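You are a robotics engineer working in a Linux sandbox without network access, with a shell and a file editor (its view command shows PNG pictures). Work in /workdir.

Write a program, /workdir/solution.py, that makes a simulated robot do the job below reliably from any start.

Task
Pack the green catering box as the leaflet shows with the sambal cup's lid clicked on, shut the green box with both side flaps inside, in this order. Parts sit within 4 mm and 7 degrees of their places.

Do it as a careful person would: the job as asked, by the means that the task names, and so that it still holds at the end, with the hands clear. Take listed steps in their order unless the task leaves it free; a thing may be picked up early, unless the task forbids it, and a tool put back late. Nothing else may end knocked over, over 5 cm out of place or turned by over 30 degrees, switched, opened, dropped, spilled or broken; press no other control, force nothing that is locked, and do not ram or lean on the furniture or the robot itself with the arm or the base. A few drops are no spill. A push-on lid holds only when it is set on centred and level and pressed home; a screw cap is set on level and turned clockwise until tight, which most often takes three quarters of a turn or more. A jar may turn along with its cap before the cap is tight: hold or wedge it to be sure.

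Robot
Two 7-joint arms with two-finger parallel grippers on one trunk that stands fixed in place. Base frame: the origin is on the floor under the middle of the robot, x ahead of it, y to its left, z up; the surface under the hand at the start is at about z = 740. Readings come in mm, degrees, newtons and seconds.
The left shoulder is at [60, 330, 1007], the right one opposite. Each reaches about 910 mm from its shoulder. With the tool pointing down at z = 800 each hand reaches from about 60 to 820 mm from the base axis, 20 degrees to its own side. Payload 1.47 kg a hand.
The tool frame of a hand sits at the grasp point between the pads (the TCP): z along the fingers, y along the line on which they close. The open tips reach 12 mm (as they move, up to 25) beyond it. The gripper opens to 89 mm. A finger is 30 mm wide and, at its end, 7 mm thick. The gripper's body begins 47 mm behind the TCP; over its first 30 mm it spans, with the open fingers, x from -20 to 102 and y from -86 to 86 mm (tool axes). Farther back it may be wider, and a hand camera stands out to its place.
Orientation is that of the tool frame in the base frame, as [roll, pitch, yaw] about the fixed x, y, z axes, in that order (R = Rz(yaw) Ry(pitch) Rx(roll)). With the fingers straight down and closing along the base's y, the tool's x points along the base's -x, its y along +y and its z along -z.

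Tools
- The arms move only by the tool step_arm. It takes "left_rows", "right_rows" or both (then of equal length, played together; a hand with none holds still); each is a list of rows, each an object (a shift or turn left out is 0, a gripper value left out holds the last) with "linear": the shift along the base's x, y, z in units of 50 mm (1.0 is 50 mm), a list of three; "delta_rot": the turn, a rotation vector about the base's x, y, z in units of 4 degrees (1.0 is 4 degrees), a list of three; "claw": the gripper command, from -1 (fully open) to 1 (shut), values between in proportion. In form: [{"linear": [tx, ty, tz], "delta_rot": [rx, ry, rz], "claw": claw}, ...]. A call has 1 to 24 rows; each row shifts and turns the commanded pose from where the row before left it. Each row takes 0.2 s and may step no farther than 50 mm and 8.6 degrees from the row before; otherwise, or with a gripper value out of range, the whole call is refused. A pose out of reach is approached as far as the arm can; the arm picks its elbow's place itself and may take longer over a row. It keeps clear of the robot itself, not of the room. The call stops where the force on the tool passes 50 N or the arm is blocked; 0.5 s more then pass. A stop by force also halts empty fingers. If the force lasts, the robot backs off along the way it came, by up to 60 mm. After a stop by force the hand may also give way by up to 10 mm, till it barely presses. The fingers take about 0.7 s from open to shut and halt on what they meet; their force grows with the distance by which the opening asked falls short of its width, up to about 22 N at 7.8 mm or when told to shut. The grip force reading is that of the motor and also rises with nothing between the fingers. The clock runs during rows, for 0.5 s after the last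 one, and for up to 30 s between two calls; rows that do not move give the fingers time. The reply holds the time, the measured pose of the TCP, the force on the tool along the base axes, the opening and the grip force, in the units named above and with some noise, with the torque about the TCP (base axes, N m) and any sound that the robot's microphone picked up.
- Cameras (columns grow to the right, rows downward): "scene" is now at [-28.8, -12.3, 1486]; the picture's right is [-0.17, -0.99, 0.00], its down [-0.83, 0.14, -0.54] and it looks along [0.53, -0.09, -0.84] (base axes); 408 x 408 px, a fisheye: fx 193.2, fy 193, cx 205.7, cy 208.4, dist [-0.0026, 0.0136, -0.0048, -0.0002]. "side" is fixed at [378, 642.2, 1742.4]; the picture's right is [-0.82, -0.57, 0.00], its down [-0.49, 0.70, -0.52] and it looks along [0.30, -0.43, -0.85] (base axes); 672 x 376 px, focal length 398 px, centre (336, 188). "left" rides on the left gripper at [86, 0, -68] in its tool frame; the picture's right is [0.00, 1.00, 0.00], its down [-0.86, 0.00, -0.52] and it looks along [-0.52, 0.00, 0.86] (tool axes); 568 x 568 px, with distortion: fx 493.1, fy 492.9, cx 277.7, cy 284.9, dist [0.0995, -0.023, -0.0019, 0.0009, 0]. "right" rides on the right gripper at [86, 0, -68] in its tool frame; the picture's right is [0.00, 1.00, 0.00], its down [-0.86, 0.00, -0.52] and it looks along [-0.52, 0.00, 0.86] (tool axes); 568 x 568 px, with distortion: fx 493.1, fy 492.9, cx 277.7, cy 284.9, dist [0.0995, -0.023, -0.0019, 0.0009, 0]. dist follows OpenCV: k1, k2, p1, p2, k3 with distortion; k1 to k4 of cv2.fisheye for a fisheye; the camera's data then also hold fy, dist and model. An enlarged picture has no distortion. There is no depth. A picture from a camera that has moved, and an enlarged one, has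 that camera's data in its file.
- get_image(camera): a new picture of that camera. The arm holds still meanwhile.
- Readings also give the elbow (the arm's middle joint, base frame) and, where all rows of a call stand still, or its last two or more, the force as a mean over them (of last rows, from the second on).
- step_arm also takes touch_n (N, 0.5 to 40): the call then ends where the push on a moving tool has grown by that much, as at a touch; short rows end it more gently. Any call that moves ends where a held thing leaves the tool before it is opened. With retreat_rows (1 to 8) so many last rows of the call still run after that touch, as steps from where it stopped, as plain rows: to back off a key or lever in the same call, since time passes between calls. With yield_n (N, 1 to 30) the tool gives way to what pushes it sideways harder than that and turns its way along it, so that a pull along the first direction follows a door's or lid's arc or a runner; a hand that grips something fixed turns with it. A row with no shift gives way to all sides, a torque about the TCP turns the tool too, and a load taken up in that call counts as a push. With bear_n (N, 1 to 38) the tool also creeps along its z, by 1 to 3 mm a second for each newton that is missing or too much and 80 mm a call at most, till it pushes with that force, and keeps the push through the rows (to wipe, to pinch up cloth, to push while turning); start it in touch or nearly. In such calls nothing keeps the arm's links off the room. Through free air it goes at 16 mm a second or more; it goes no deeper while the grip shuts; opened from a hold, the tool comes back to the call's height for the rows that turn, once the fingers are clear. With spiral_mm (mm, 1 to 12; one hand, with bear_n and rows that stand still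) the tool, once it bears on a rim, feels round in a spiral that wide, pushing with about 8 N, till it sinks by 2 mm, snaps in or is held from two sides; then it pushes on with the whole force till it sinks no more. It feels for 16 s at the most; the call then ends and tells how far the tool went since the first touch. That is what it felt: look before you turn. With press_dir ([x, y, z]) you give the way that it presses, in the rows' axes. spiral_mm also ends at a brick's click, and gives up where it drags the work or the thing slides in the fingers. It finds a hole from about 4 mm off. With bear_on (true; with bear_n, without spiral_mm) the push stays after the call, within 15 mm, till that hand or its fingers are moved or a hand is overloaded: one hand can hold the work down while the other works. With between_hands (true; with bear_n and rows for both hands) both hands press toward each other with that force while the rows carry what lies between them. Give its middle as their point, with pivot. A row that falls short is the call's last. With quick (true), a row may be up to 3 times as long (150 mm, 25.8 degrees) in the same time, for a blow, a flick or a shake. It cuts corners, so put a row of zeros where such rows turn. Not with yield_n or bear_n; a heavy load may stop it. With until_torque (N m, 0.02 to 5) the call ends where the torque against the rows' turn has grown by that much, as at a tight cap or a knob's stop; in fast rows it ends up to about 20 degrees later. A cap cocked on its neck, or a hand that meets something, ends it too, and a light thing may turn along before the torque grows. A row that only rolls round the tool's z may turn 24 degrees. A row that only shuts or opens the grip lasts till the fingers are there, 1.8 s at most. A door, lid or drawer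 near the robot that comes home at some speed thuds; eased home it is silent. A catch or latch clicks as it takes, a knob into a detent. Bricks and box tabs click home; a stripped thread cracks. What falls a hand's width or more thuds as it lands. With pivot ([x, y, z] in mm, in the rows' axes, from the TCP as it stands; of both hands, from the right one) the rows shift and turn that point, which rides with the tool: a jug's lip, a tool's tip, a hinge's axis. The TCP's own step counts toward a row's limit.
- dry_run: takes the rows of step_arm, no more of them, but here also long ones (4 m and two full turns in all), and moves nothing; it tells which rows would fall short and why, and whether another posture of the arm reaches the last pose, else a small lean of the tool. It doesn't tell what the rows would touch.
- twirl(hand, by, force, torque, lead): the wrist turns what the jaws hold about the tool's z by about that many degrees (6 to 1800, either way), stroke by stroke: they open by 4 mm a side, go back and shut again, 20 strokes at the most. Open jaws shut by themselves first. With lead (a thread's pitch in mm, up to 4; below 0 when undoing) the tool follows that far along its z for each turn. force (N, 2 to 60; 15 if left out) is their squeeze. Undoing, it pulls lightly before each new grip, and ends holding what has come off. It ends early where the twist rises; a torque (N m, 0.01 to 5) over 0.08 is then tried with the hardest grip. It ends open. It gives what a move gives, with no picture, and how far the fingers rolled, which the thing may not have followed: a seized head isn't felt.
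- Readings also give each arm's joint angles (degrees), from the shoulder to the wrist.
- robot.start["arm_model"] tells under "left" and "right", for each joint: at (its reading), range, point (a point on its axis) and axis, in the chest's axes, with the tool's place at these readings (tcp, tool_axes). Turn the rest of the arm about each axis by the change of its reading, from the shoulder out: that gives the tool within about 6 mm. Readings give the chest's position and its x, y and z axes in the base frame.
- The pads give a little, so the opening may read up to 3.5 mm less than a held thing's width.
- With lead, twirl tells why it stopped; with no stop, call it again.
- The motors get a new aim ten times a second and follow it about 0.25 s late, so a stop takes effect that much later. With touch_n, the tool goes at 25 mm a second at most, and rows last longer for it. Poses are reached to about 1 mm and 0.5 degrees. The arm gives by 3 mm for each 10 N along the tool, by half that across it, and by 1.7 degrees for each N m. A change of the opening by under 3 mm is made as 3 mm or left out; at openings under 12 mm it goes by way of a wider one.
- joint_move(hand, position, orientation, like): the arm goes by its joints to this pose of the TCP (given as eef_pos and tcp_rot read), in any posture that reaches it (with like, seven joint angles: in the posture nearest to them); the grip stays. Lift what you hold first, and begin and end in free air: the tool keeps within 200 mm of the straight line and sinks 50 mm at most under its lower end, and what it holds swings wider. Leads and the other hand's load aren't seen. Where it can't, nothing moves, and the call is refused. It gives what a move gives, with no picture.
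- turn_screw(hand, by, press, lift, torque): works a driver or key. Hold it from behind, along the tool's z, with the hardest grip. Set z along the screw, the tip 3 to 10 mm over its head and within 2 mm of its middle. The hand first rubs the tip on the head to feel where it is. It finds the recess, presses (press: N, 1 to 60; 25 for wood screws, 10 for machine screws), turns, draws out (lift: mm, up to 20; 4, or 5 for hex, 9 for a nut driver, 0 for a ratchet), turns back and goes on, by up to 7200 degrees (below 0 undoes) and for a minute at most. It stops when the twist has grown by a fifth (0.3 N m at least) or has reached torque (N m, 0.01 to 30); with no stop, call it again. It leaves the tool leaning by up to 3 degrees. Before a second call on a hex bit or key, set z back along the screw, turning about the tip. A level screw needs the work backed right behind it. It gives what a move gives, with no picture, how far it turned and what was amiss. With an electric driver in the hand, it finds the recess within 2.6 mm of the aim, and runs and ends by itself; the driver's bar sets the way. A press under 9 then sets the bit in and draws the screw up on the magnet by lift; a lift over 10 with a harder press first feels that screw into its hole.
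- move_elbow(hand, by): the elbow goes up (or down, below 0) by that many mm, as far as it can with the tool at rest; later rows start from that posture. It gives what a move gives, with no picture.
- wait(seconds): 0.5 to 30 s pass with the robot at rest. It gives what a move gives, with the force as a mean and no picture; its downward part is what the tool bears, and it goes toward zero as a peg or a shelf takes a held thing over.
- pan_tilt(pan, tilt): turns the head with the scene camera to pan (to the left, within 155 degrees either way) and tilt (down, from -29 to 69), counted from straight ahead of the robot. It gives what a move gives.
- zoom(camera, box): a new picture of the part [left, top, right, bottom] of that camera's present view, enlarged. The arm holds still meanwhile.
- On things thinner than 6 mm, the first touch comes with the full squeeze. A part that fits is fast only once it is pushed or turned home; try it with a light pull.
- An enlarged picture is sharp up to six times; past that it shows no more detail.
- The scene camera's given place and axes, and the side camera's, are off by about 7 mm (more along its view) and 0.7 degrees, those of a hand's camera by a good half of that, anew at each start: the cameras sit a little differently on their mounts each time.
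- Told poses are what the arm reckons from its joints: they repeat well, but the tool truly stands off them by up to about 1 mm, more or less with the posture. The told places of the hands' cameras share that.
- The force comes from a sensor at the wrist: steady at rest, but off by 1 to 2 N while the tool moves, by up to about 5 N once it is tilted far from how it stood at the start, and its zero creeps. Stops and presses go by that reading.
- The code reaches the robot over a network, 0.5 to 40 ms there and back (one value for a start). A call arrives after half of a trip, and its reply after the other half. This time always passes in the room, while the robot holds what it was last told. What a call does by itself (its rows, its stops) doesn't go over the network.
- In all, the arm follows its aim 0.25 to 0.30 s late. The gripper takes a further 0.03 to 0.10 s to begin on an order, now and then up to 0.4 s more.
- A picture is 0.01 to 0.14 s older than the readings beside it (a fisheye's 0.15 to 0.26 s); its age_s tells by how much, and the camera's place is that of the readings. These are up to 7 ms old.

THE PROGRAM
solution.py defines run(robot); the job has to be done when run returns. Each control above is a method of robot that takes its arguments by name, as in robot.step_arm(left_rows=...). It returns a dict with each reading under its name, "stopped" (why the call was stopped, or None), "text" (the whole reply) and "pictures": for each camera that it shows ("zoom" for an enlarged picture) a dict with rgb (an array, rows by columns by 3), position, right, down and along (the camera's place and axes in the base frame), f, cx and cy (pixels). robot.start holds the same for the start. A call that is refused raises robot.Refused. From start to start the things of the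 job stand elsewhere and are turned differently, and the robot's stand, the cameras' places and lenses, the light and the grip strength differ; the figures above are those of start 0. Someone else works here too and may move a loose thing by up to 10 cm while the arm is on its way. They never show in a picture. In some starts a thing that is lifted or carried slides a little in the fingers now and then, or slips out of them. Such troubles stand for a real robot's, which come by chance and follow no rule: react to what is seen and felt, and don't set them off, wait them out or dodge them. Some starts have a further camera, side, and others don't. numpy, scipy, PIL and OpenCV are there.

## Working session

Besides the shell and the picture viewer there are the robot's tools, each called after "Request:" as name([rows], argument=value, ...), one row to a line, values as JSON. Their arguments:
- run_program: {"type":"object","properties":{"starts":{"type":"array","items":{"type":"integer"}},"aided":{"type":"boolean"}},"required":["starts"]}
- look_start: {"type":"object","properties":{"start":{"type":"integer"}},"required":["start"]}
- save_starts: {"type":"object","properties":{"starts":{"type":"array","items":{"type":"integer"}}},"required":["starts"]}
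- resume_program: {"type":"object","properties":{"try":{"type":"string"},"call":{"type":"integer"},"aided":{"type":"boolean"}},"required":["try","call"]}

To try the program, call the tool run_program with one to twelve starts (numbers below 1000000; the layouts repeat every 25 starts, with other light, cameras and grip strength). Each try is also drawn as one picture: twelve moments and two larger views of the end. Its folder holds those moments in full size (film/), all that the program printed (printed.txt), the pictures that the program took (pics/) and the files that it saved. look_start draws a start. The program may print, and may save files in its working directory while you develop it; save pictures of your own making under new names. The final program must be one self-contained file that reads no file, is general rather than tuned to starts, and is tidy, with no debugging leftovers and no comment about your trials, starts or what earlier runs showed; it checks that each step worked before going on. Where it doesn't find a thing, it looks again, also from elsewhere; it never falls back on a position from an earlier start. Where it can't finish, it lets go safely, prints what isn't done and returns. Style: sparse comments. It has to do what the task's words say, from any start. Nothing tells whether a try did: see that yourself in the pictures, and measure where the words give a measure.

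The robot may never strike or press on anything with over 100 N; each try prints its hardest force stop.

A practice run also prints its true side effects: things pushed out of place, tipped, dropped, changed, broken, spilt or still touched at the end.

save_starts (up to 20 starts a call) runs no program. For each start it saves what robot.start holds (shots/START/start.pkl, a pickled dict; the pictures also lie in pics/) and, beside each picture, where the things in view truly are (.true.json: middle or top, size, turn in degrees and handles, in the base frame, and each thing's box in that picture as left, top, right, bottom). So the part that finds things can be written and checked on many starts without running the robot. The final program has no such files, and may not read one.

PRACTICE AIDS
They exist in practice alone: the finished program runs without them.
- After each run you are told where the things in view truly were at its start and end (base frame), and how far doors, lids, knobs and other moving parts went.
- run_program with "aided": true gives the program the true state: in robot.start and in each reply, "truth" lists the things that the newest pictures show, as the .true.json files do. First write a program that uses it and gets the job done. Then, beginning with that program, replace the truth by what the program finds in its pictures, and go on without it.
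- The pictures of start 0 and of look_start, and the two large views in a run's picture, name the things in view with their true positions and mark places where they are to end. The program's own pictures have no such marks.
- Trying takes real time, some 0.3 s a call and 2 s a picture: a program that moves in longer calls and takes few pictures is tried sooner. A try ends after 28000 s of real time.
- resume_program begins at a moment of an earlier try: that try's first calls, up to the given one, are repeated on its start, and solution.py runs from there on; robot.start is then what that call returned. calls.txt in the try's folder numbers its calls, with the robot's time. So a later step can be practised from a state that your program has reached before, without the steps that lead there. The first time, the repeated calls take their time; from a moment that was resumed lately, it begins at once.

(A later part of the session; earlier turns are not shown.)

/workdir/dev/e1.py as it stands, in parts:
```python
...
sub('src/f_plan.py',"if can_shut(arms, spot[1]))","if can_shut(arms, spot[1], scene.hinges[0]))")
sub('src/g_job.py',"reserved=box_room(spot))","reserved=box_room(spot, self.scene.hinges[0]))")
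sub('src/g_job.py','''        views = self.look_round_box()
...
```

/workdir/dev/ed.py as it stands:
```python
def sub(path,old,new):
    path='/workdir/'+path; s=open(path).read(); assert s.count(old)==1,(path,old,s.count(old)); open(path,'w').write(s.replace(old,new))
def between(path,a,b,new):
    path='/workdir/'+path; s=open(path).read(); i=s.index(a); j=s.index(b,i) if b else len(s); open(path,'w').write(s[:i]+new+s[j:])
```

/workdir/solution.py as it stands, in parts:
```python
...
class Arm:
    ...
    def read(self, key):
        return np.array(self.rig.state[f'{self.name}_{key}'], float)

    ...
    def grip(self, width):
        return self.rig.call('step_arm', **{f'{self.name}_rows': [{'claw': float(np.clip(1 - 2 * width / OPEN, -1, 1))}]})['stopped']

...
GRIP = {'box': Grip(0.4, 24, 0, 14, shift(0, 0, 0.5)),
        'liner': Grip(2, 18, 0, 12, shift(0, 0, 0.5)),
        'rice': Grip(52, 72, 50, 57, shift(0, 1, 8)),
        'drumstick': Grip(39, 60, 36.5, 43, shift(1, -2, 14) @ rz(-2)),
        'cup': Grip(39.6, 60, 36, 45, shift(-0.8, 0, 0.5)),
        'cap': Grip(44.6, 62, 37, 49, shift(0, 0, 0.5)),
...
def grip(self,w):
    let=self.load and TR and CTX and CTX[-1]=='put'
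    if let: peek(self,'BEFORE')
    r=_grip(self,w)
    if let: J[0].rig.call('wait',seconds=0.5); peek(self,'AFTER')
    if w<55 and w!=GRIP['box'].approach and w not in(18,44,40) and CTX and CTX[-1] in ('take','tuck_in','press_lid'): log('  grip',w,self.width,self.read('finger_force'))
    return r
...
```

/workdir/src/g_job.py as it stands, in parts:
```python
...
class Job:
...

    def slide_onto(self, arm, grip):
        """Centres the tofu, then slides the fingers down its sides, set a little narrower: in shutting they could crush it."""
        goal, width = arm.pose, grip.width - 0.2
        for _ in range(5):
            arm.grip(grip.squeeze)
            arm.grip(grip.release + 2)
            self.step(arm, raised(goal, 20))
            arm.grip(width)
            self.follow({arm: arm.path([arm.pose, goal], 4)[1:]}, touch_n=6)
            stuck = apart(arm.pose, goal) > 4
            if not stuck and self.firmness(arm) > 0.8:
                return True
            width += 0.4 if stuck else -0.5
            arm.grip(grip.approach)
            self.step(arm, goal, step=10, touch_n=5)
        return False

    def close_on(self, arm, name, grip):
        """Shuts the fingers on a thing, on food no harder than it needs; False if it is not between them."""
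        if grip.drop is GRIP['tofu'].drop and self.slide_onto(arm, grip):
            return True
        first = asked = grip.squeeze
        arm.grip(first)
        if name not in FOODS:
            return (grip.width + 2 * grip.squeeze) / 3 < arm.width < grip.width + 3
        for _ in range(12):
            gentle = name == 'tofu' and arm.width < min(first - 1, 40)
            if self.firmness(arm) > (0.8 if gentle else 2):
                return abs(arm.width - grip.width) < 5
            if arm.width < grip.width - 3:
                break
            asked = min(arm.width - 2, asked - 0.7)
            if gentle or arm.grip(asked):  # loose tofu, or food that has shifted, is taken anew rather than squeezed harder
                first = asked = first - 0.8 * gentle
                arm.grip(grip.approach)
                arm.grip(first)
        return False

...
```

```bash
cd /workdir; python3 - <<'E'
exec(open('dev/ed.py').read())
between('src/g_job.py',"    def slide_onto(self","    def close_on(self","")
sub('src/g_job.py',"""        if grip.drop is GRIP['tofu'].drop and self.slide_onto(arm, grip):
            return True
""","")
E
./mk.sh src/*.py; cp solution.py solution_078.py; rm -rf src_078; cp -r src src_078; diff solution_070.py solution.py; grep "CYC" runs/076_*/log.txt | cut -d' ' -f4-
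```

```text
1673a1674,1678
>     def firmness(self, arm):
>         force = arm.read('finger_force')
>         self.rig.call('wait', seconds=0.5)
>         return (force + arm.read('finger_force')) / 2
> 
1676c1681,1682
<         arm.grip(grip.squeeze)
---
>         first = asked = grip.squeeze
>         arm.grip(first)
1679,1682c1685,1687
<         for _ in range(8):
<             force, gentle = arm.read('finger_force'), name == 'tofu' and arm.width < min(grip.squeeze - 1, 40)
<             self.rig.call('wait', seconds=0.5)
<             if (force + arm.read('finger_force')) / 2 > (0.8 if gentle else 2):
---
>         for _ in range(12):
>             gentle = name == 'tofu' and arm.width < min(first - 1, 40)
>             if self.firmness(arm) > (0.8 if gentle else 2):
1686c1691,1693
<             if arm.grip(arm.width - 2):  # food that has shifted between the pads is taken anew, not squeezed harder
---
>             asked = min(arm.width - 2, asked - 0.7)
>             if gentle or arm.grip(asked):  # loose tofu, or food that has shifted, is taken anew rather than squeezed harder
>                 first = asked = first - 0.8 * gentle
1688c1695
<                 arm.grip(grip.squeeze)
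---
>                 arm.grip(first)
lean 25.70163188482718
23.6>23.2! 24.0>23.2 23.2>22.8 24.2>24.4 22.4>22.0  rose 20 0
24.0>23.6  rose 21 0
23.2>22.8  rose 20 0
23.6>23.2  rose 0 0
23.6>23.2 22.8>22.4  rose 21 0
23.2>22.8  rose 21 0
23.6>23.2  rose 0 0
23.6>22.8 22.8>22.4 24.2>24.4 22.4>22.0  rose 20 0
lean 0.10000000000019327
24.0>23.7  rose 21 0
23.6>23.7! 23.6>23.2  rose 20 1
24.0>23.7  rose 21 0
23.6>22.8  rose 21 0
23.6>23.2  rose 20 0
24.0>23.7  rose 20 0
23.2>22.8  rose 20 0
23.6>23.2 23.2>22.4  rose 21 0
lean 0.2999999999981071
23.9>23.8  rose 21 0
23.6>23.8! 23.2>22.7  rose 21 0
23.6>23.0  rose 21 0
23.9>23.8  rose 20 0
23.6>22.7  rose 21 0
23.6>23.0  rose 20 0
23.9>23.8 23.2>22.7  rose 20 0
23.6>23.0  rose 20 0
lean 25.800180518714143
24.4>23.6  rose 20 0
23.7>23.1  rose 20 0
24.0>23.6  rose 21 0
23.7>23.1  rose 20 0
24.4>24.0  rose 20 0
23.7>23.6  rose 20 0
23.7>23.1  rose 21 0
24.0>23.6  rose 20 0
lean 0.3162276215233817
23.9>23.6  rose 21 0
23.6>23.2  rose 20 0
24.5>26.5 23.8>23.6  rose 20 0
23.6>23.2  rose 20 0
24.5>26.5 23.8>23.6  rose 0 0
24.5>26.5 23.8>23.6  rose 20 0
23.6>23.2  rose 20 0
23.6>23.2  rose 20 0
```

Request:
run_program(starts=[168,169,170,171,172,173,174,175,176,177,178,179])

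```text
start 168: the program ran to its end; ended at 845 s after 527 calls; force stops 0; side effects: none; picture: runs/078_start168/film.png
truly, at the start (base frame, mm): green catering box middle [492.0, -158.0, 769.0], turned -38.0 degrees; divided liner middle [755.0, -47.0, 753.0], turned 169.0 degrees; paper rice parcel middle [652.0, 316.0, 764.0], turned -79.0 degrees; baby cucumber middle [830.0, -215.0, 756.0], turned -18.0 degrees; fried drumstick middle [673.0, 208.0, 760.0], turned -71.0 degrees; sambal cup middle [583.0, -383.0, 755.0], turned 115.0 degrees; fried tofu middle [821.0, -280.0, 758.0], turned -103.0 degrees; fried tempeh middle [813.0, -342.0, 760.0], turned -94.0 degrees; sambal cup lid middle [455.0, -324.0, 745.0], turned -120.0 degrees; lid side flap middle [448.0, -15.0, 856.0], turned to -0.0 degrees (shut 101.0, open 0.0); box lid middle [546.0, -90.0, 865.0], turned to -8.1 degrees (shut 97.0, open 0.0); lid side flap middle [640.0, -168.0, 856.0], turned to -0.0 degrees (shut 101.0, open 0.0); shallow steel dish middle [664.0, 252.0, 746.0], turned -79.0 degrees
truly, at the end (base frame, mm): green catering box middle [435.0, 0.0, 769.0], turned -90.0 degrees; divided liner middle [437.0, -1.0, 754.0], turned -91.0 degrees; paper rice parcel middle [455.0, 55.0, 763.0], turned 91.0 degrees; baby cucumber middle [398.0, 55.0, 756.0], turned 90.0 degrees; fried drumstick middle [471.0, -32.0, 760.0], turned -89.0 degrees; sambal cup middle [412.0, -1.0, 758.0], turned -99.0 degrees; fried tofu middle [412.0, -43.0, 758.0], turned 90.0 degrees; fried tempeh middle [410.0, -75.0, 759.0], turned -88.0 degrees; sambal cup lid middle [412.0, -1.0, 772.0], turned -5.0 degrees; lid side flap middle [443.0, -99.0, 775.0], turned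 to 96.9 degrees (shut 101.0, open 0.0); lid side flap middle [445.0, 99.0, 775.0], turned to 96.9 degrees (shut 101.0, open 0.0)
truly, parts that move: lid side flap turns from 101 (shut) to 0 (open) degrees: -0 at the start, -0 to -0 on the way, -0 at the end; box lid turns from 97 (shut) to 0 (open) degrees: -8.1 at the start, -10 to 98 on the way, 98 at the end; lid side flap turns from 101 (shut) to 0 (open) degrees: -0 at the start, -0 to -0 on the way, -0 at the end; lid side flap turns from 101 (shut) to 0 (open) degrees: -0 at the start, -0 to -0 on the way, -0 at the end; lid side flap turns from 101 (shut) to 0 (open) degrees: -0 at the start, -0 to -0 on the way, -0 at the end; lid side flap turns from 101 (shut) to 0 (open) degrees: -0 at the start, -0 to -0 on the way, -0 at the end; lid side flap turns from 101 (shut) to 0 (open) degrees: -0 at the start, -0 to -0 on the way, -0 at the end; lid side flap turns from 101 (shut) to 0 (open) degrees: -0 at the start, -0 to -0 on the way, -0 at the end
The box is packed and shut.

start 169: the program ran to its end; ended at 1467 s after 874 calls; force stops 0; side effects: none; picture: runs/078_start169/film.png
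truly, at the start (base frame, mm): green catering box middle [477.0, 37.0, 769.0], turned 48.0 degrees; divided liner middle [443.0, 410.0, 753.0], turned 127.0 degrees; paper rice parcel middle [721.0, 366.0, 764.0], turned -83.0 degrees; baby cucumber middle [780.0, -22.0, 756.0], turned -3.0 degrees; fried drumstick middle [735.0, 257.0, 760.0], turned -75.0 degrees; sambal cup middle [724.0, 127.0, 755.0], turned -161.0 degrees; fried tofu middle [788.0, -87.0, 758.0], turned -88.0 degrees; fried tempeh middle [796.0, -149.0, 760.0], turned -79.0 degrees; sambal cup lid middle [487.0, -196.0, 745.0], turned -22.0 degrees; lid side flap middle [333.0, 2.0, 856.0], turned to -0.0 degrees (shut 101.0, open 0.0); box lid middle [413.0, 95.0, 865.0], turned to -8.1 degrees (shut 97.0, open 0.0); lid side flap middle [497.0, 185.0, 856.0], turned to -0.0 degrees (shut 101.0, open 0.0); shallow steel dish middle [788.0, -87.0, 746.0], turned -83.0 degrees
truly, at the end (base frame, mm): green catering box middle [435.0, 37.0, 769.0], turned -90.0 degrees; divided liner middle [436.0, 37.0, 754.0], turned -90.0 degrees; paper rice parcel middle [453.0, 93.0, 763.0], turned 90.0 degrees; baby cucumber middle [398.0, 94.0, 756.0], turned 88.0 degrees; fried drumstick middle [469.0, 5.0, 760.0], turned -91.0 degrees; sambal cup middle [410.0, 38.0, 758.0], turned 77.0 degrees; fried tofu middle [410.0, -4.0, 758.0], turned -88.0 degrees; fried tempeh middle [410.0, -35.0, 759.0], turned -88.0 degrees; sambal cup lid middle [410.0, 38.0, 772.0], turned 6.0 degrees; lid side flap middle [444.0, 136.0, 775.0], turned to 96.9 degrees (shut 101.0, open 0.0)
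truly, parts that move: lid side flap turns from 101 (shut) to 0 (open) degrees: -0 at the start, -0 to -0 on the way, -0 at the end; box lid turns from 97 (shut) to 0 (open) degrees: -8.1 at the start, -11.7 to 98 on the way, 98 at the end; lid side flap turns from 101 (shut) to 0 (open) degrees: -0 at the start, -0 to -0 on the way, -0 at the end; lid side flap turns from 101 (shut) to 0 (open) degrees: -0 at the start, -0 to 96.9 on the way, 96.9 at the end; lid side flap turns from 101 (shut) to 0 (open) degrees: -0 at the start, -0 to -0 on the way, -0 at the end; lid side flap turns from 101 (shut) to 0 (open) degrees: -0 at the start, -0 to -0 on the way, -0 at the end; lid side flap turns from 101 (shut) to 0 (open) degrees: -0 at the start, -0 to -0 on the way, -0 at the end; lid side flap turns from 101 (shut) to 0 (open) degrees: -0 at the start, -0 to -0 on the way, -0 at the end
Trying again: the liner slipped out of the fingers
Trying again: the drumstick slipped out of the fingers
Trying again: the tofu slipped out of the fingers
Trying again: the cucumber slipped out of the fingers
The box is packed and shut.

start 170: the program ran to its end; ended at 615 s after 321 calls; force stops 0; side effects: none; picture: runs/078_start170/film.png
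truly, at the start (base frame, mm): green catering box middle [504.0, -25.0, 769.0], turned 33.0 degrees; divided liner middle [492.0, 235.0, 753.0], turned 120.0 degrees; paper rice parcel middle [720.0, 388.0, 764.0], turned -93.0 degrees; baby cucumber middle [734.0, -212.0, 756.0], turned 7.0 degrees; fried drumstick middle [715.0, 278.0, 760.0], turned -85.0 degrees; sambal cup middle [703.0, -12.0, 755.0], turned 127.0 degrees; fried tofu middle [753.0, -274.0, 758.0], turned -78.0 degrees; fried tempeh middle [771.0, -334.0, 760.0], turned -69.0 degrees; sambal cup lid middle [572.0, -237.0, 745.0], turned 168.0 degrees; box lid middle [457.0, 47.0, 865.0], turned to -8.1 degrees (shut 97.0, open 0.0); lid side flap middle [355.0, -22.0, 856.0], turned to -0.0 degrees (shut 101.0, open 0.0); lid side flap middle [561.0, 113.0, 856.0], turned to -0.0 degrees (shut 101.0, open 0.0); shallow steel dish middle [717.0, 323.0, 746.0], turned -93.0 degrees; shallow steel dish middle [753.0, -274.0, 746.0], turned -73.0 degrees
truly, at the end (base frame, mm): green catering box middle [433.0, -36.0, 769.0], turned -105.0 degrees; divided liner middle [434.0, -36.0, 754.0], turned -106.0 degrees; paper rice parcel middle [725.0, 389.0, 764.0], turned -91.0 degrees; baby cucumber middle [734.0, -212.0, 756.0], turned 7.0 degrees; fried drumstick middle [689.0, 271.0, 760.0], turned -93.0 degrees; sambal cup middle [703.0, -12.0, 755.0], turned 127.0 degrees; fried tofu middle [753.0, -274.0, 758.0], turned -78.0 degrees; fried tempeh middle [771.0, -334.0, 760.0], turned -69.0 degrees; sambal cup lid middle [572.0, -237.0, 745.0], turned 168.0 degrees; lid side flap middle [484.0, -177.0, 856.0], turned to -0.0 degrees (shut 101.0, open 0.0); box lid middle [519.0, -59.0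, 864.0], turned to -9.8 degrees (shut 97.0, open 0.0); lid side flap middle [549.0, 60.0, 856.0], turned to -0.0 degrees (shut 101.0, open 0.0)
truly, parts that move: box lid turns from 97 (shut) to 0 (open) degrees: -8.1 at the start, -9.8 to -8.1 on the way, -9.8 at the end; lid side flap turns from 101 (shut) to 0 (open) degrees: -0 at the start, -0 to -0 on the way, -0 at the end; lid side flap turns from 101 (shut) to 0 (open) degrees: -0 at the start, -0 to -0 on the way, -0 at the end; lid side flap turns from 101 (shut) to 0 (open) degrees: -0 at the start, -0 to -0 on the way, -0 at the end; lid side flap turns from 101 (shut) to 0 (open) degrees: -0 at the start, -0 to -0 on the way, -0 at the end; lid side flap turns from 101 (shut) to 0 (open) degrees: -0 at the start, -0 to -0 on the way, -0 at the end; lid side flap turns from 101 (shut) to 0 (open) degrees: -0 at the start, -0 to -0 on the way, -0 at the end; lid side flap turns from 101 (shut) to 0 (open) degrees: -0 at the start, -0 to -0 on the way, -0 at the end
Trying again: the drumstick slipped out of the fingers
Trying again: the fingers cannot get to the drumstick
Trying again: the fingers cannot get to the drumstick
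Trying again: the fingers cannot get to the drumstick
Trying again: the fingers cannot get to the drumstick
Trying again: the fingers cannot get to the drumstick
Trying again: the fingers cannot get to the drumstick
Giving up: the drumstick slipped out of the fingers. Not done: pack the drumstick, pack the rice, pack the cup, pack the cap, pack the tofu, pack the tempeh, pack the cucumber, shut the box.

start 171: the program ran to its end; ended at 836 s after 521 calls; force stops 0; side effects: none; picture: runs/078_start171/film.png
truly, at the start (base frame, mm): green catering box middle [515.0, 53.0, 769.0], turned 12.0 degrees; divided liner middle [425.0, 328.0, 753.0], turned 134.0 degrees; paper rice parcel middle [706.0, 358.0, 764.0], turned -101.0 degrees; baby cucumber middle [654.0, -192.0, 756.0], turned -14.0 degrees; fried drumstick middle [685.0, 250.0, 760.0], turned -93.0 degrees; sambal cup middle [473.0, -127.0, 755.0], turned -158.0 degrees; fried tofu middle [650.0, -257.0, 758.0], turned -99.0 degrees; fried tempeh middle [646.0, -320.0, 760.0], turned -90.0 degrees; sambal cup lid middle [788.0, -87.0, 745.0], turned -73.0 degrees; box lid middle [496.0, 137.0, 865.0], turned to -8.1 degrees (shut 97.0, open 0.0); lid side flap middle [377.0, 109.0, 856.0], turned to -0.0 degrees (shut 101.0, open 0.0); lid side flap middle [617.0, 162.0, 856.0], turned to -0.0 degrees (shut 101.0, open 0.0); shallow steel dish middle [693.0, 294.0, 746.0], turned -101.0 degrees
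truly, at the end (base frame, mm): green catering box middle [460.0, 36.0, 769.0], turned -89.0 degrees; divided liner middle [460.0, 34.0, 754.0], turned -89.0 degrees; paper rice parcel middle [476.0, 92.0, 763.0], turned 91.0 degrees; baby cucumber middle [418.0, 90.0, 756.0], turned 90.0 degrees; fried drumstick middle [494.0, 4.0, 760.0], turned -88.0 degrees; sambal cup middle [435.0, 35.0, 758.0], turned -26.0 degrees; fried tofu middle [436.0, -8.0, 758.0], turned -88.0 degrees; sambal cup lid middle [435.0, 35.0, 772.0], turned -12.0 degrees; lid side flap middle [467.0, 135.0, 775.0], turned to 96.9 degrees (shut 101.0, open 0.0)
truly, parts that move: box lid turns from 97 (shut) to 0 (open) degrees: -8.1 at the start, -11.8 to 98 on the way, 98 at the end; lid side flap turns from 101 (shut) to 0 (open) degrees: -0 at the start, -0 to -0 on the way, -0 at the end; lid side flap turns from 101 (shut) to 0 (open) degrees: -0 at the start, -0 to -0 on the way, -0 at the end; lid side flap turns from 101 (shut) to 0 (open) degrees: -0 at the start, -0 to -0 on the way, -0 at the end; lid side flap turns from 101 (shut) to 0 (open) degrees: -0 at the start, -0 to -0 on the way, -0 at the end; lid side flap turns from 101 (shut) to 0 (open) degrees: -0 at the start, -0 to -0 on the way, -0 at the end; lid side flap turns from 101 (shut) to 0 (open) degrees: -0 at the start, -0 to -0 on the way, -0 at the end; lid side flap turns from 101 (shut) to 0 (open) degrees: -0 at the start, -0 to -0 on the way, -0 at the end
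The box is packed and shut.

start 172: the program ran to its end; ended at 884 s after 556 calls; force stops 0; side effects: none; picture: runs/078_start172/film.png
truly, at the start (base frame, mm): green catering box middle [551.0, -87.0, 769.0], turned 23.0 degrees; divided liner middle [512.0, 119.0, 753.0], turned -20.0 degrees; paper rice parcel middle [722.0, 272.0, 764.0], turned -85.0 degrees; baby cucumber middle [742.0, -296.0, 756.0], turned 14.0 degrees; fried drumstick middle [732.0, 163.0, 760.0], turned -77.0 degrees; sambal cup middle [434.0, -311.0, 755.0], turned -46.0 degrees; fried tofu middle [769.0, -355.0, 758.0], turned -71.0 degrees; fried tempeh middle [795.0, -412.0, 760.0], turned -62.0 degrees; sambal cup lid middle [599.0, -251.0, 745.0], turned -68.0 degrees; box lid middle [518.0, -7.0, 865.0], turned to -8.1 degrees (shut 97.0, open 0.0); lid side flap middle [405.0, -57.0, 856.0], turned to -0.0 degrees (shut 101.0, open 0.0); lid side flap middle [632.0, 38.0, 856.0], turned to -0.0 degrees (shut 101.0, open 0.0); shallow steel dish middle [728.0, 207.0, 746.0], turned -85.0 degrees
truly, at the end (base frame, mm): green catering box middle [433.0, 0.0, 769.0], turned -90.0 degrees; divided liner middle [432.0, -1.0, 754.0], turned -91.0 degrees; paper rice parcel middle [451.0, 56.0, 763.0], turned 91.0 degrees; baby cucumber middle [393.0, 56.0, 756.0], turned 89.0 degrees; fried drumstick middle [467.0, -33.0, 760.0], turned -91.0 degrees; fried tofu middle [408.0, -42.0, 758.0], turned -90.0 degrees; fried tempeh middle [407.0, -74.0, 759.0], turned -90.0 degrees; sambal cup lid middle [408.0, 0.0, 772.0], turned -37.0 degrees; lid side flap middle [441.0, -99.0, 775.0], turned to 96.9 degrees (shut 101.0, open 0.0); lid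 side flap middle [442.0, 99.0, 775.0], turned to 96.9 degrees (shut 101.0, open 0.0)
truly, parts that move: box lid turns from 97 (shut) to 0 (open) degrees: -8.1 at the start, -10.4 to 98 on the way, 98 at the end; lid side flap turns from 101 (shut) to 0 (open) degrees: -0 at the start, -0 to -0 on the way, -0 at the end; lid side flap turns from 101 (shut) to 0 (open) degrees: -0 at the start, -0 to -0 on the way, -0 at the end; lid side flap turns from 101 (shut) to 0 (open) degrees: -0 at the start, -0 to -0 on the way, -0 at the end; lid side flap turns from 101 (shut) to 0 (open) degrees: -0 at the start, -0 to -0 on the way, -0 at the end; lid side flap turns from 101 (shut) to 0 (open) degrees: -0 at the start, -0 to -0 on the way, -0 at the end; lid side flap turns from 101 (shut) to 0 (open) degrees: -0 at the start, -0 to -0 on the way, -0 at the end; lid side flap turns from 101 (shut) to 0 (open) degrees: -0 at the start, -0 to -0 on the way, -0 at the end
The box is packed and shut.

start 173: the program ran to its end; ended at 1169 s after 721 calls; force stops 0; side effects: none; picture: runs/078_start173/film.png
truly, at the start (base frame, mm): green catering box middle [417.0, 98.0, 769.0], turned -111.0 degrees; divided liner middle [459.0, 361.0, 753.0], turned 3.0 degrees; paper rice parcel middle [730.0, 368.0, 764.0], turned -95.0 degrees; baby cucumber middle [604.0, -73.0, 756.0], turned -9.0 degrees; fried drumstick middle [720.0, 259.0, 760.0], turned -87.0 degrees; sambal cup middle [797.0, -142.0, 755.0], turned -89.0 degrees; fried tofu middle [605.0, -138.0, 758.0], turned -94.0 degrees; fried tempeh middle [607.0, -201.0, 760.0], turned -85.0 degrees; sambal cup lid middle [401.0, -198.0, 745.0], turned 141.0 degrees; lid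 side flap middle [450.0, -47.0, 856.0], turned to -0.0 degrees (shut 101.0, open 0.0); box lid middle [497.0, 67.0, 865.0], turned to -8.1 degrees (shut 97.0, open 0.0); lid side flap middle [540.0, 182.0, 856.0], turned to -0.0 degrees (shut 101.0, open 0.0); shallow steel dish middle [605.0, -138.0, 746.0], turned -89.0 degrees
truly, at the end (base frame, mm): green catering box middle [398.0, -2.0, 769.0], turned -91.0 degrees; divided liner middle [398.0, -2.0, 754.0], turned -90.0 degrees; paper rice parcel middle [413.0, 54.0, 763.0], turned 90.0 degrees; baby cucumber middle [354.0, 55.0, 756.0], turned -89.0 degrees; fried drumstick middle [429.0, -33.0, 760.0], turned -89.0 degrees; sambal cup middle [370.0, -3.0, 758.0], turned -11.0 degrees; fried tofu middle [370.0, -44.0, 758.0], turned -89.0 degrees; fried tempeh middle [369.0, -74.0, 759.0], turned -90.0 degrees; sambal cup lid middle [370.0, -3.0, 772.0], turned -168.0 degrees; lid side flap middle [405.0, -101.0, 775.0], turned to 96.9 degrees (shut 101.0, open 0.0); lid side flap middle [408.0, 97.0, 775.0], turned to 96.9 degrees (shut 101.0, open 0.0)
truly, parts that move: lid side flap turns from 101 (shut) to 0 (open) degrees: -0 at the start, -0 to -0 on the way, -0 at the end; box lid turns from 97 (shut) to 0 (open) degrees: -8.1 at the start, -12.5 to 98 on the way, 98 at the end; lid side flap turns from 101 (shut) to 0 (open) degrees: -0 at the start, -0 to -0 on the way, -0 at the end; lid side flap turns from 101 (shut) to 0 (open) degrees: -0 at the start, -0 to -0 on the way, -0 at the end; lid side flap turns from 101 (shut) to 0 (open) degrees: -0 at the start, -0 to -0 on the way, -0 at the end; lid side flap turns from 101 (shut) to 0 (open) degrees: -0 at the start, -0 to -0 on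 the way, -0 at the end; lid side flap turns from 101 (shut) to 0 (open) degrees: -0 at the start, -0 to -0 on the way, -0 at the end; lid side flap turns from 101 (shut) to 0 (open) degrees: -0 at the start, -0 to -0 on the way, -0 at the end
Trying again: the cucumber slipped out of the fingers
Trying again: the rice is not in its place
Trying again: the rice slipped out of the fingers
The box is packed and shut.

start 174: the program ran to its end; ended at 839 s after 524 calls; force stops 0; side effects: none; picture: runs/078_start174/film.png
truly, at the start (base frame, mm): green catering box middle [500.0, 120.0, 769.0], turned -163.0 degrees; divided liner middle [553.0, 425.0, 753.0], turned -94.0 degrees; paper rice parcel middle [740.0, 405.0, 764.0], turned -98.0 degrees; baby cucumber middle [680.0, -134.0, 756.0], turned -28.0 degrees; fried drumstick middle [724.0, 296.0, 760.0], turned -90.0 degrees; sambal cup middle [644.0, -20.0, 755.0], turned -107.0 degrees; fried tofu middle [661.0, -196.0, 758.0], turned -113.0 degrees; fried tempeh middle [642.0, -256.0, 760.0], turned -104.0 degrees; sambal cup lid middle [798.0, -308.0, 745.0], turned -151.0 degrees; lid side flap middle [408.0, 4.0, 856.0], turned to -0.0 degrees (shut 101.0, open 0.0); box lid middle [525.0, 38.0, 865.0], turned to -8.1 degrees (shut 97.0, open 0.0); lid side flap middle [642.0, 76.0, 856.0], turned to -0.0 degrees (shut 101.0, open 0.0); shallow steel dish middle [730.0, 340.0, 746.0], turned -98.0 degrees; shallow steel dish middle [661.0, -196.0, 746.0], turned -108.0 degrees
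truly, at the end (base frame, mm): green catering box middle [398.0, -1.0, 769.0], turned -90.0 degrees; divided liner middle [398.0, -1.0, 754.0], turned -90.0 degrees; paper rice parcel middle [415.0, 55.0, 763.0], turned 90.0 degrees; fried drumstick middle [432.0, -32.0, 760.0], turned -92.0 degrees; fried tofu middle [374.0, -43.0, 758.0], turned -89.0 degrees; fried tempeh middle [372.0, -73.0, 759.0], turned -91.0 degrees; sambal cup lid middle [373.0, 0.0, 772.0], turned -58.0 degrees; lid side flap middle [407.0, -100.0, 775.0], turned to 96.9 degrees (shut 101.0, open 0.0); lid side flap middle [407.0, 98.0, 775.0], turned to 96.9 degrees (shut 101.0, open 0.0)
truly, parts that move: lid side flap turns from 101 (shut) to 0 (open) degrees: -0 at the start, -0 to -0 on the way, -0 at the end; box lid turns from 97 (shut) to 0 (open) degrees: -8.1 at the start, -11.5 to 98 on the way, 98 at the end; lid side flap turns from 101 (shut) to 0 (open) degrees: -0 at the start, -0 to -0 on the way, -0 at the end; lid side flap turns from 101 (shut) to 0 (open) degrees: -0 at the start, -0 to -0 on the way, -0 at the end; lid side flap turns from 101 (shut) to 0 (open) degrees: -0 at the start, -0 to -0 on the way, -0 at the end; lid side flap turns from 101 (shut) to 0 (open) degrees: -0 at the start, -0 to -0 on the way, -0 at the end; lid side flap turns from 101 (shut) to 0 (open) degrees: -0 at the start, -0 to -0 on the way, -0 at the end; lid side flap turns from 101 (shut) to 0 (open) degrees: -0 at the start, -0 to -0 on the way, -0 at the end
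The box is packed and shut.

start 175: the program ran to its end; ended at 840 s after 513 calls; force stops 0; side effects: none; picture: runs/078_start175/film.png
truly, at the start (base frame, mm): green catering box middle [452.0, 110.0, 769.0], turned -27.0 degrees; divided liner middle [453.0, 335.0, 753.0], turned 92.0 degrees; paper rice parcel middle [698.0, 314.0, 764.0], turned -96.0 degrees; baby cucumber middle [607.0, -249.0, 756.0], turned -17.0 degrees; fried drumstick middle [686.0, 205.0, 760.0], turned -88.0 degrees; sambal cup middle [609.0, -97.0, 755.0], turned -180.0 degrees; fried tofu middle [599.0, -314.0, 758.0], turned -102.0 degrees; fried tempeh middle [591.0, -376.0, 760.0], turned -93.0 degrees; sambal cup lid middle [810.0, 31.0, 745.0], turned 100.0 degrees; box lid middle [491.0, 187.0, 865.0], turned to -8.1 degrees (shut 97.0, open 0.0); lid side flap middle [381.0, 241.0, 856.0], turned to -0.0 degrees (shut 101.0, open 0.0); lid side flap middle [600.0, 129.0, 856.0], turned to -0.0 degrees (shut 101.0, open 0.0); shallow steel dish middle [691.0, 249.0, 746.0], turned -96.0 degrees; shallow steel dish middle [599.0, -314.0, 746.0], turned -97.0 degrees
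truly, at the end (base frame, mm): green catering box middle [400.0, 1.0, 769.0], turned -90.0 degrees; divided liner middle [399.0, 1.0, 754.0], turned -89.0 degrees; paper rice parcel middle [417.0, 58.0, 763.0], turned 92.0 degrees; baby cucumber middle [357.0, 57.0, 756.0], turned -89.0 degrees; fried drumstick middle [434.0, -29.0, 760.0], turned -89.0 degrees; fried tofu middle [375.0, -42.0, 758.0], turned -88.0 degrees; fried tempeh middle [376.0, -72.0, 759.0], turned -90.0 degrees; sambal cup lid middle [375.0, 1.0, 772.0], turned 15.0 degrees; lid side flap middle [408.0, 100.0, 775.0], turned to 96.9 degrees (shut 101.0, open 0.0); lid side flap middle [409.0, -98.0, 775.0], turned to 96.9 degrees (shut 101.0, open 0.0)
truly, parts that move: box lid turns from 97 (shut) to 0 (open) degrees: -8.1 at the start, -10.5 to 98 on the way, 98 at the end; lid side flap turns from 101 (shut) to 0 (open) degrees: -0 at the start, -0 to -0 on the way, -0 at the end; lid side flap turns from 101 (shut) to 0 (open) degrees: -0 at the start, -0 to -0 on the way, -0 at the end; lid side flap turns from 101 (shut) to 0 (open) degrees: -0 at the start, -0 to -0 on the way, -0 at the end; lid side flap turns from 101 (shut) to 0 (open) degrees: -0 at the start, -0 to -0 on the way, -0 at the end; lid side flap turns from 101 (shut) to 0 (open) degrees: -0 at the start, -0 to -0 on the way, -0 at the end; lid side flap turns from 101 (shut) to 0 (open) degrees: -0 at the start, -0 to -0 on the way, -0 at the end; lid side flap turns from 101 (shut) to 0 (open) degrees: -0 at the start, -0 to -0 on the way, -0 at the end
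The box is packed and shut.

start 176: the program ran to its end; ended at 900 s after 569 calls; force stops 0; side effects: none; picture: runs/078_start176/film.png
truly, at the start (base frame, mm): green catering box middle [616.0, 5.0, 769.0], turned 97.0 degrees; divided liner middle [415.0, 288.0, 753.0], turned -171.0 degrees; paper rice parcel middle [703.0, 417.0, 764.0], turned -83.0 degrees; baby cucumber middle [684.0, -200.0, 756.0], turned -32.0 degrees; fried drumstick middle [716.0, 308.0, 760.0], turned -75.0 degrees; sambal cup middle [772.0, 139.0, 755.0], turned 129.0 degrees; fried tofu middle [659.0, -260.0, 758.0], turned -117.0 degrees; fried tempeh middle [635.0, -318.0, 760.0], turned -108.0 degrees; sambal cup lid middle [509.0, -171.0, 745.0], turned -100.0 degrees; lid side flap middle [548.0, -128.0, 856.0], turned to -0.0 degrees (shut 101.0, open 0.0); box lid middle [530.0, -6.0, 865.0], turned to -8.1 degrees (shut 97.0, open 0.0); lid side flap middle [516.0, 116.0, 856.0], turned to -0.0 degrees (shut 101.0, open 0.0); shallow steel dish middle [659.0, -260.0, 746.0], turned -112.0 degrees; shallow steel dish middle [711.0, 353.0, 746.0], turned -83.0 degrees
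truly, at the end (base frame, mm): green catering box middle [466.0, 34.0, 769.0], turned -90.0 degrees; divided liner middle [467.0, 34.0, 754.0], turned -90.0 degrees; paper rice parcel middle [484.0, 90.0, 763.0], turned 91.0 degrees; baby cucumber middle [425.0, 89.0, 756.0], turned 90.0 degrees; fried drumstick middle [500.0, 3.0, 760.0], turned -88.0 degrees; sambal cup middle [441.0, 34.0, 758.0], turned -132.0 degrees; fried tofu middle [441.0, -8.0, 758.0], turned 91.0 degrees; fried tempeh middle [442.0, -38.0, 759.0], turned 90.0 degrees; sambal cup lid middle [441.0, 34.0, 772.0], turned -13.0 degrees; lid side flap middle [475.0, 132.0, 775.0], turned to 96.9 degrees (shut 101.0, open 0.0)
truly, parts that move: lid side flap turns from 101 (shut) to 0 (open) degrees: -0 at the start, -0 to -0 on the way, -0 at the end; box lid turns from 97 (shut) to 0 (open) degrees: -8.1 at the start, -10.5 to 98 on the way, 98 at the end; lid side flap turns from 101 (shut) to 0 (open) degrees: -0 at the start, -0 to -0 on the way, -0 at the end; lid side flap turns from 101 (shut) to 0 (open) degrees: -0 at the start, -0 to -0 on the way, -0 at the end; lid side flap turns from 101 (shut) to 0 (open) degrees: -0 at the start, -0 to -0 on the way, -0 at the end; lid side flap turns from 101 (shut) to 0 (open) degrees: -0 at the start, -0 to -0 on the way, -0 at the end; lid side flap turns from 101 (shut) to 0 (open) degrees: -0 at the start, -0 to -0 on the way, -0 at the end; lid side flap turns from 101 (shut) to 0 (open) degrees: -0 at the start, -0 to -0 on the way, -0 at the end
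Trying again: the fingers cannot get to the liner
The box is packed and shut.

start 177: the program ran to its end; ended at 864 s after 534 calls; force stops 0; side effects: none; picture: runs/078_start177/film.png
truly, at the start (base frame, mm): green catering box middle [413.0, 93.0, 769.0], turned 41.0 degrees; divided liner middle [543.0, 384.0, 753.0], turned -62.0 degrees; paper rice parcel middle [736.0, 353.0, 764.0], turned -91.0 degrees; baby cucumber middle [648.0, -220.0, 756.0], turned -17.0 degrees; fried drumstick middle [735.0, 243.0, 760.0], turned -83.0 degrees; sambal cup middle [537.0, -82.0, 755.0], turned 150.0 degrees; fried tofu middle [640.0, -285.0, 758.0], turned -102.0 degrees; fried tempeh middle [633.0, -347.0, 760.0], turned -93.0 degrees; sambal cup lid middle [636.0, 93.0, 745.0], turned -65.0 degrees; lid side flap middle [451.0, 237.0, 856.0], turned to -0.0 degrees (shut 101.0, open 0.0); box lid middle [357.0, 159.0, 865.0], turned to -8.1 degrees (shut 97.0, open 0.0); lid side flap middle [265.0, 77.0, 856.0], turned to -0.0 degrees (shut 101.0, open 0.0); shallow steel dish middle [640.0, -285.0, 746.0], turned -97.0 degrees; shallow steel dish middle [735.0, 288.0, 746.0], turned -91.0 degrees
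truly, at the end (base frame, mm): green catering box middle [367.0, -1.0, 769.0], turned -90.0 degrees; divided liner middle [367.0, -3.0, 754.0], turned -91.0 degrees; paper rice parcel middle [385.0, 54.0, 763.0], turned 90.0 degrees; baby cucumber middle [326.0, 54.0, 756.0], turned 90.0 degrees; fried drumstick middle [402.0, -34.0, 760.0], turned -90.0 degrees; sambal cup middle [341.0, -3.0, 758.0], turned -152.0 degrees; fried tofu middle [343.0, -44.0, 758.0], turned -90.0 degrees; fried tempeh middle [342.0, -75.0, 759.0], turned -91.0 degrees; sambal cup lid middle [341.0, -3.0, 772.0], turned -127.0 degrees; lid side flap middle [376.0, -100.0, 775.0], turned to 96.9 degrees (shut 101.0, open 0.0); lid side flap middle [375.0, 98.0, 775.0], turned to 96.9 degrees (shut 101.0, open 0.0)
truly, parts that move: lid side flap turns from 101 (shut) to 0 (open) degrees: -0 at the start, -0 to -0 on the way, -0 at the end; box lid turns from 97 (shut) to 0 (open) degrees: -8.1 at the start, -10.5 to 98 on the way, 98 at the end; lid side flap turns from 101 (shut) to 0 (open) degrees: -0 at the start, -0 to -0 on the way, -0 at the end; lid side flap turns from 101 (shut) to 0 (open) degrees: -0 at the start, -0 to -0 on the way, -0 at the end; lid side flap turns from 101 (shut) to 0 (open) degrees: -0 at the start, -0 to -0 on the way, -0 at the end; lid side flap turns from 101 (shut) to 0 (open) degrees: -0 at the start, -0 to -0 on the way, -0 at the end; lid side flap turns from 101 (shut) to 0 (open) degrees: -0 at the start, -0 to -0 on the way, -0 at the end; lid side flap turns from 101 (shut) to 0 (open) degrees: -0 at the start, -0 to -0 on the way, -0 at the end
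The box is packed and shut.

start 178: the program ran to its end; ended at 985 s after 630 calls; force stops 0; side effects: none; picture: runs/078_start178/film.png
truly, at the start (base frame, mm): green catering box middle [506.0, 7.0, 769.0], turned 111.0 degrees; divided liner middle [439.0, 311.0, 753.0], turned 115.0 degrees; paper rice parcel middle [726.0, 358.0, 764.0], turned -106.0 degrees; baby cucumber middle [679.0, -246.0, 756.0], turned 12.0 degrees; fried drumstick middle [696.0, 252.0, 760.0], turned -98.0 degrees; sambal cup middle [438.0, -223.0, 755.0], turned -96.0 degrees; fried tofu middle [703.0, -306.0, 758.0], turned -73.0 degrees; fried tempeh middle [727.0, -364.0, 760.0], turned -64.0 degrees; sambal cup lid middle [505.0, -176.0, 745.0], turned -8.0 degrees; lid side flap middle [384.0, 92.0, 856.0], turned to -0.0 degrees (shut 101.0, open 0.0); box lid middle [426.0, -24.0, 865.0], turned to -8.1 degrees (shut 97.0, open 0.0); lid side flap middle [472.0, -138.0, 856.0], turned to -0.0 degrees (shut 101.0, open 0.0); shallow steel dish middle [708.0, 295.0, 746.0], turned -106.0 degrees
truly, at the end (base frame, mm): green catering box middle [462.0, -1.0, 769.0], turned -74.0 degrees; divided liner middle [461.0, -1.0, 754.0], turned -74.0 degrees; paper rice parcel middle [463.0, 58.0, 763.0], turned -74.0 degrees; baby cucumber middle [407.0, 40.0, 756.0], turned 105.0 degrees; fried drumstick middle [502.0, -21.0, 760.0], turned -72.0 degrees; fried tofu middle [449.0, -49.0, 758.0], turned -72.0 degrees; fried tempeh middle [457.0, -78.0, 759.0], turned -75.0 degrees; sambal cup lid middle [437.0, -8.0, 772.0], turned 36.0 degrees; lid side flap middle [443.0, 96.0, 775.0], turned to 96.9 degrees (shut 101.0, open 0.0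)
truly, parts that move: lid side flap turns from 101 (shut) to 0 (open) degrees: -0 at the start, -0 to -0 on the way, -0 at the end; box lid turns from 97 (shut) to 0 (open) degrees: -8.1 at the start, -10.7 to 98 on the way, 98 at the end; lid side flap turns from 101 (shut) to 0 (open) degrees: -0 at the start, -0 to -0 on the way, -0 at the end; lid side flap turns from 101 (shut) to 0 (open) degrees: -0 at the start, -0 to -0 on the way, -0 at the end; lid side flap turns from 101 (shut) to 0 (open) degrees: -0 at the start, -0 to -0 on the way, -0 at the end; lid side flap turns from 101 (shut) to 0 (open) degrees: -0 at the start, -0 to -0 on the way, -0 at the end; lid side flap turns from 101 (shut) to 0 (open) degrees: -0 at the start, -0 to -0 on the way, -0 at the end; lid side flap turns from 101 (shut) to 0 (open) degrees: -0 at the start, -0 to -0 on the way, -0 at the end
Trying again: the tofu slipped out of the fingers
Trying again: the cucumber is not where it was
Trying again: the cucumber slipped out of the fingers
The box is packed and shut.

start 179: the program ran to its end; ended at 859 s after 531 calls; force stops 0; side effects: none; picture: runs/078_start179/film.png
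truly, at the start (base frame, mm): green catering box middle [490.0, -71.0, 769.0], turned -44.0 degrees; divided liner middle [809.0, -7.0, 753.0], turned 105.0 degrees; paper rice parcel middle [576.0, 343.0, 764.0], turned -66.0 degrees; baby cucumber middle [775.0, -210.0, 756.0], turned -15.0 degrees; fried drumstick middle [620.0, 242.0, 760.0], turned -58.0 degrees; sambal cup middle [660.0, 23.0, 755.0], turned -137.0 degrees; fried tofu middle [770.0, -274.0, 758.0], turned -100.0 degrees; fried tempeh middle [764.0, -337.0, 760.0], turned -91.0 degrees; sambal cup lid middle [648.0, -335.0, 745.0], turned -144.0 degrees; lid side flap middle [461.0, 76.0, 856.0], turned to -0.0 degrees (shut 101.0, open 0.0); box lid middle [550.0, -9.0, 865.0], turned to -8.1 degrees (shut 97.0, open 0.0); lid side flap middle [637.0, -96.0, 856.0], turned to -0.0 degrees (shut 101.0, open 0.0); shallow steel dish middle [602.0, 283.0, 746.0], turned -66.0 degrees
truly, at the end (base frame, mm): green catering box middle [400.0, 1.0, 769.0], turned -89.0 degrees; divided liner middle [397.0, 1.0, 754.0], turned -89.0 degrees; paper rice parcel middle [417.0, 58.0, 763.0], turned 91.0 degrees; baby cucumber middle [357.0, 56.0, 756.0], turned 91.0 degrees; fried drumstick middle [432.0, -30.0, 760.0], turned -89.0 degrees; sambal cup middle [374.0, 1.0, 758.0], turned 140.0 degrees; fried tofu middle [374.0, -42.0, 758.0], turned -88.0 degrees; fried tempeh middle [374.0, -72.0, 759.0], turned -89.0 degrees; sambal cup lid middle [374.0, 1.0, 772.0], turned -84.0 degrees; lid side flap middle [407.0, 100.0, 775.0], turned to 96.9 degrees (shut 101.0, open 0.0); lid side flap middle [409.0, -97.0, 775.0], turned to 96.9 degrees (shut 101.0, open 0.0)
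truly, parts that move: lid side flap turns from 101 (shut) to 0 (open) degrees: -0 at the start, -0 to -0 on the way, -0 at the end; box lid turns from 97 (shut) to 0 (open) degrees: -8.1 at the start, -10.4 to 98 on the way, 98 at the end; lid side flap turns from 101 (shut) to 0 (open) degrees: -0 at the start, -0 to -0 on the way, -0 at the end; lid side flap turns from 101 (shut) to 0 (open) degrees: -0 at the start, -0 to -0 on the way, -0 at the end; lid side flap turns from 101 (shut) to 0 (open) degrees: -0 at the start, -0 to -0 on the way, -0 at the end; lid side flap turns from 101 (shut) to 0 (open) degrees: -0 at the start, -0 to -0 on the way, -0 at the end; lid side flap turns from 101 (shut) to 0 (open) degrees: -0 at the start, -0 to -0 on the way, -0 at the end; lid side flap turns from 101 (shut) to 0 (open) degrees: -0 at the start, -0 to -0 on the way, -0 at the end
The box is packed and shut.
```

```bash
cd /workdir; cat runs/078_start170/printed.txt; wc -l runs/078_start170/calls.txt; cat dev/seq.py; ls runs/078_start170 runs/078_start170/pics | head -100; cat /tmp/chk.py | head -40
```

```text
Trying again: the drumstick slipped out of the fingers
Trying again: the fingers cannot get to the drumstick
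Trying again: the fingers cannot get to the drumstick
Trying again: the fingers cannot get to the drumstick
Trying again: the fingers cannot get to the drumstick
Trying again: the fingers cannot get to the drumstick
Trying again: the fingers cannot get to the drumstick
Giving up: the drumstick slipped out of the fingers. Not done: pack the drumstick, pack the rice, pack the cup, pack the cap, pack the tofu, pack the tempeh, pack the cucumber, shut the box.
320 runs/078_start170/calls.txt
import sys,glob,json,os,numpy as np
d=sys.argv[1]; lo,hi=int(sys.argv[2]),int(sys.argv[3])
calls=[l.split() for l in open(d+'/calls.txt')]
pics={int(os.path.basename(f)[:3]):f for f in glob.glob(d+'/pics/*.json') if not os.path.basename(f).startswith('000')}
run=''
for c in calls:
    n=int(c[0])
    if not lo<=n<=hi: continue
    if n in pics:
        j=json.load(open(pics[n])); p=np.array(j['position']); a=np.array(j['along']); t=p+a*(755-p[2])/a[2]
        print(run,'|',n,c[1],os.path.basename(pics[n])[4],'cam',p.round().astype(int),'at',t[:2].round().astype(int)); run=''
    else: run+=c[3][0]
runs/078_start170:
calls.txt
film
film.png
pics
printed.txt
solution.py

runs/078_start170/pics:
000_left.json
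000_left.png
000_right.json
000_right.png
000_scene.json
000_scene.png
000_side.json
000_side.png
002_left.json
002_left.png
005_right.json
005_right.png
007_left.json
007_left.png
009_right.json
009_right.png
011_left.json
011_left.png
014_right.json
014_right.png
017_left.json
017_left.png
021_right.json
021_right.png
025_left.json
025_left.png
029_left.json
029_left.png
040_left.json
040_left.png
053_right.json
053_right.png
055_right.json
055_right.png
058_right.json
058_right.png
063_left.json
063_left.png
065_left.json
065_left.png
068_left.json
068_left.png
071_left.json
071_left.png
074_left.json
074_left.png
076_left.json
076_left.png
087_left.json
087_left.png
088_right.json
088_right.png
101_left.json
101_left.png
103_left.json
103_left.png
109_right.json
109_right.png
111_right.json
111_right.png
123_right.json
123_right.png
125_right.json
125_right.png
129_left.json
129_left.png
132_left.json
132_left.png
134_left.json
134_left.png
138_left.json
138_left.png
147_left.json
147_left.png
149_left.json
149_left.png
151_left.json
151_left.png
153_left.json
153_left.png
157_left.json
157_left.png
159_left.json
159_left.png
162_left.json
162_left.png
164_left.json
164_left.png
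166_left.json
166_left.png
169_left.json
import numpy as np
D={
143:((433,0,-90),(431,0,-90),(450,57,90),(390,55,90),(466,-31,-90),(407,1),(407,-42,91),(406,-73,-90)),
144:((430,37,-90),(427,38,-90),(445,95,91),(386,91,94),(463,7,-92),(403,38),(404,-5,91),(403,-36,91)),
145:((432,-34,-105),(432,-36,-106),(463,14,75),(407,29,75),(456,-74,-102),(408,-28),(396,-69,75),(389,-99,75)),
146:((462,34,-90),(461,34,-90),(478,91,92),(420,90,89),(496,4,-89),(437,35),(436,-8,-88),(437,-40,-90)),
147:((433,2,-90),(433,1,-90),(451,58,91),(391,58,91),(467,-29,-91),(408,2),(408,-40,-89),(407,-72,-89)),
148:((398,0,-90),(397,0,-91),(415,55,90),(357,57,90),(431,-31,-90),(373,0),(373,-42,-89),(372,-73,90)),
149:((396,-2,-89),(395,-2,-90),(413,55,-89),(354,53,90),(430,-33,-87),(371,-2),(372,-44,-89),(372,-75,-92)),
150:((399,0,-90),(398,-1,-91),(416,56,89),(360,55,89),(432,-31,-90),(375,1),(374,-43,-89),(372,-73,-90)),
151:((465,35,-90),(465,35,-90),(482,91,91),(424,90,90),(499,5,-89),(441,34),(440,-8,-88),(440,-37,-89)),
152:((368,0,-89),(367,1,-89),(384,58,93),(326,56,91),(403,-30,-88),(342,0),(343,-42,-87),(344,-72,-89)),
153:((461,-2,-74),(461,-4,-74),(463,57,-76),(407,39,105),(503,-25,-75),(438,-10),(450,-51,-72),(457,-81,-75)),
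154:((399,0,-90),(399,-1,-91),(418,56,89),(358,54,87),(433,-31,-91),(374,0),(374,-41,-90),(373,-73,-92))}
P=dict(liner=(0,0),rice=(-55.8,17.7),cuc=(-55.6,-40.8),drum=(30.9,33.5),cup=(0.4,-24.5),tofu=(42.4,-25),temp=(72.8,-25))
for s,v in D.items():
    out=[]
    for ref in (0,1):
        b=v[ref]; a=np.radians(b[2]); R=np.array([[np.cos(a),np.sin(a)],[-np.sin(a),np.cos(a)]])
        e={n:(np.linalg.norm(R@(np.array(t[:2])-b[:2])-p), abs((t[2]-b[2]+90)%180-90) if len(t)>2 else 0) for (n,p),t in zip(P.items(),v[1:])}
        w=max(e,key=lambda n:e[n][0]); out.append(f"{'box liner'.split()[ref]}: worst {w} {e[w][0]:.1f} mm, turn {max(x[1] for x in e.values()):.0f}")
    print(s,*out,sep=' | ')
```

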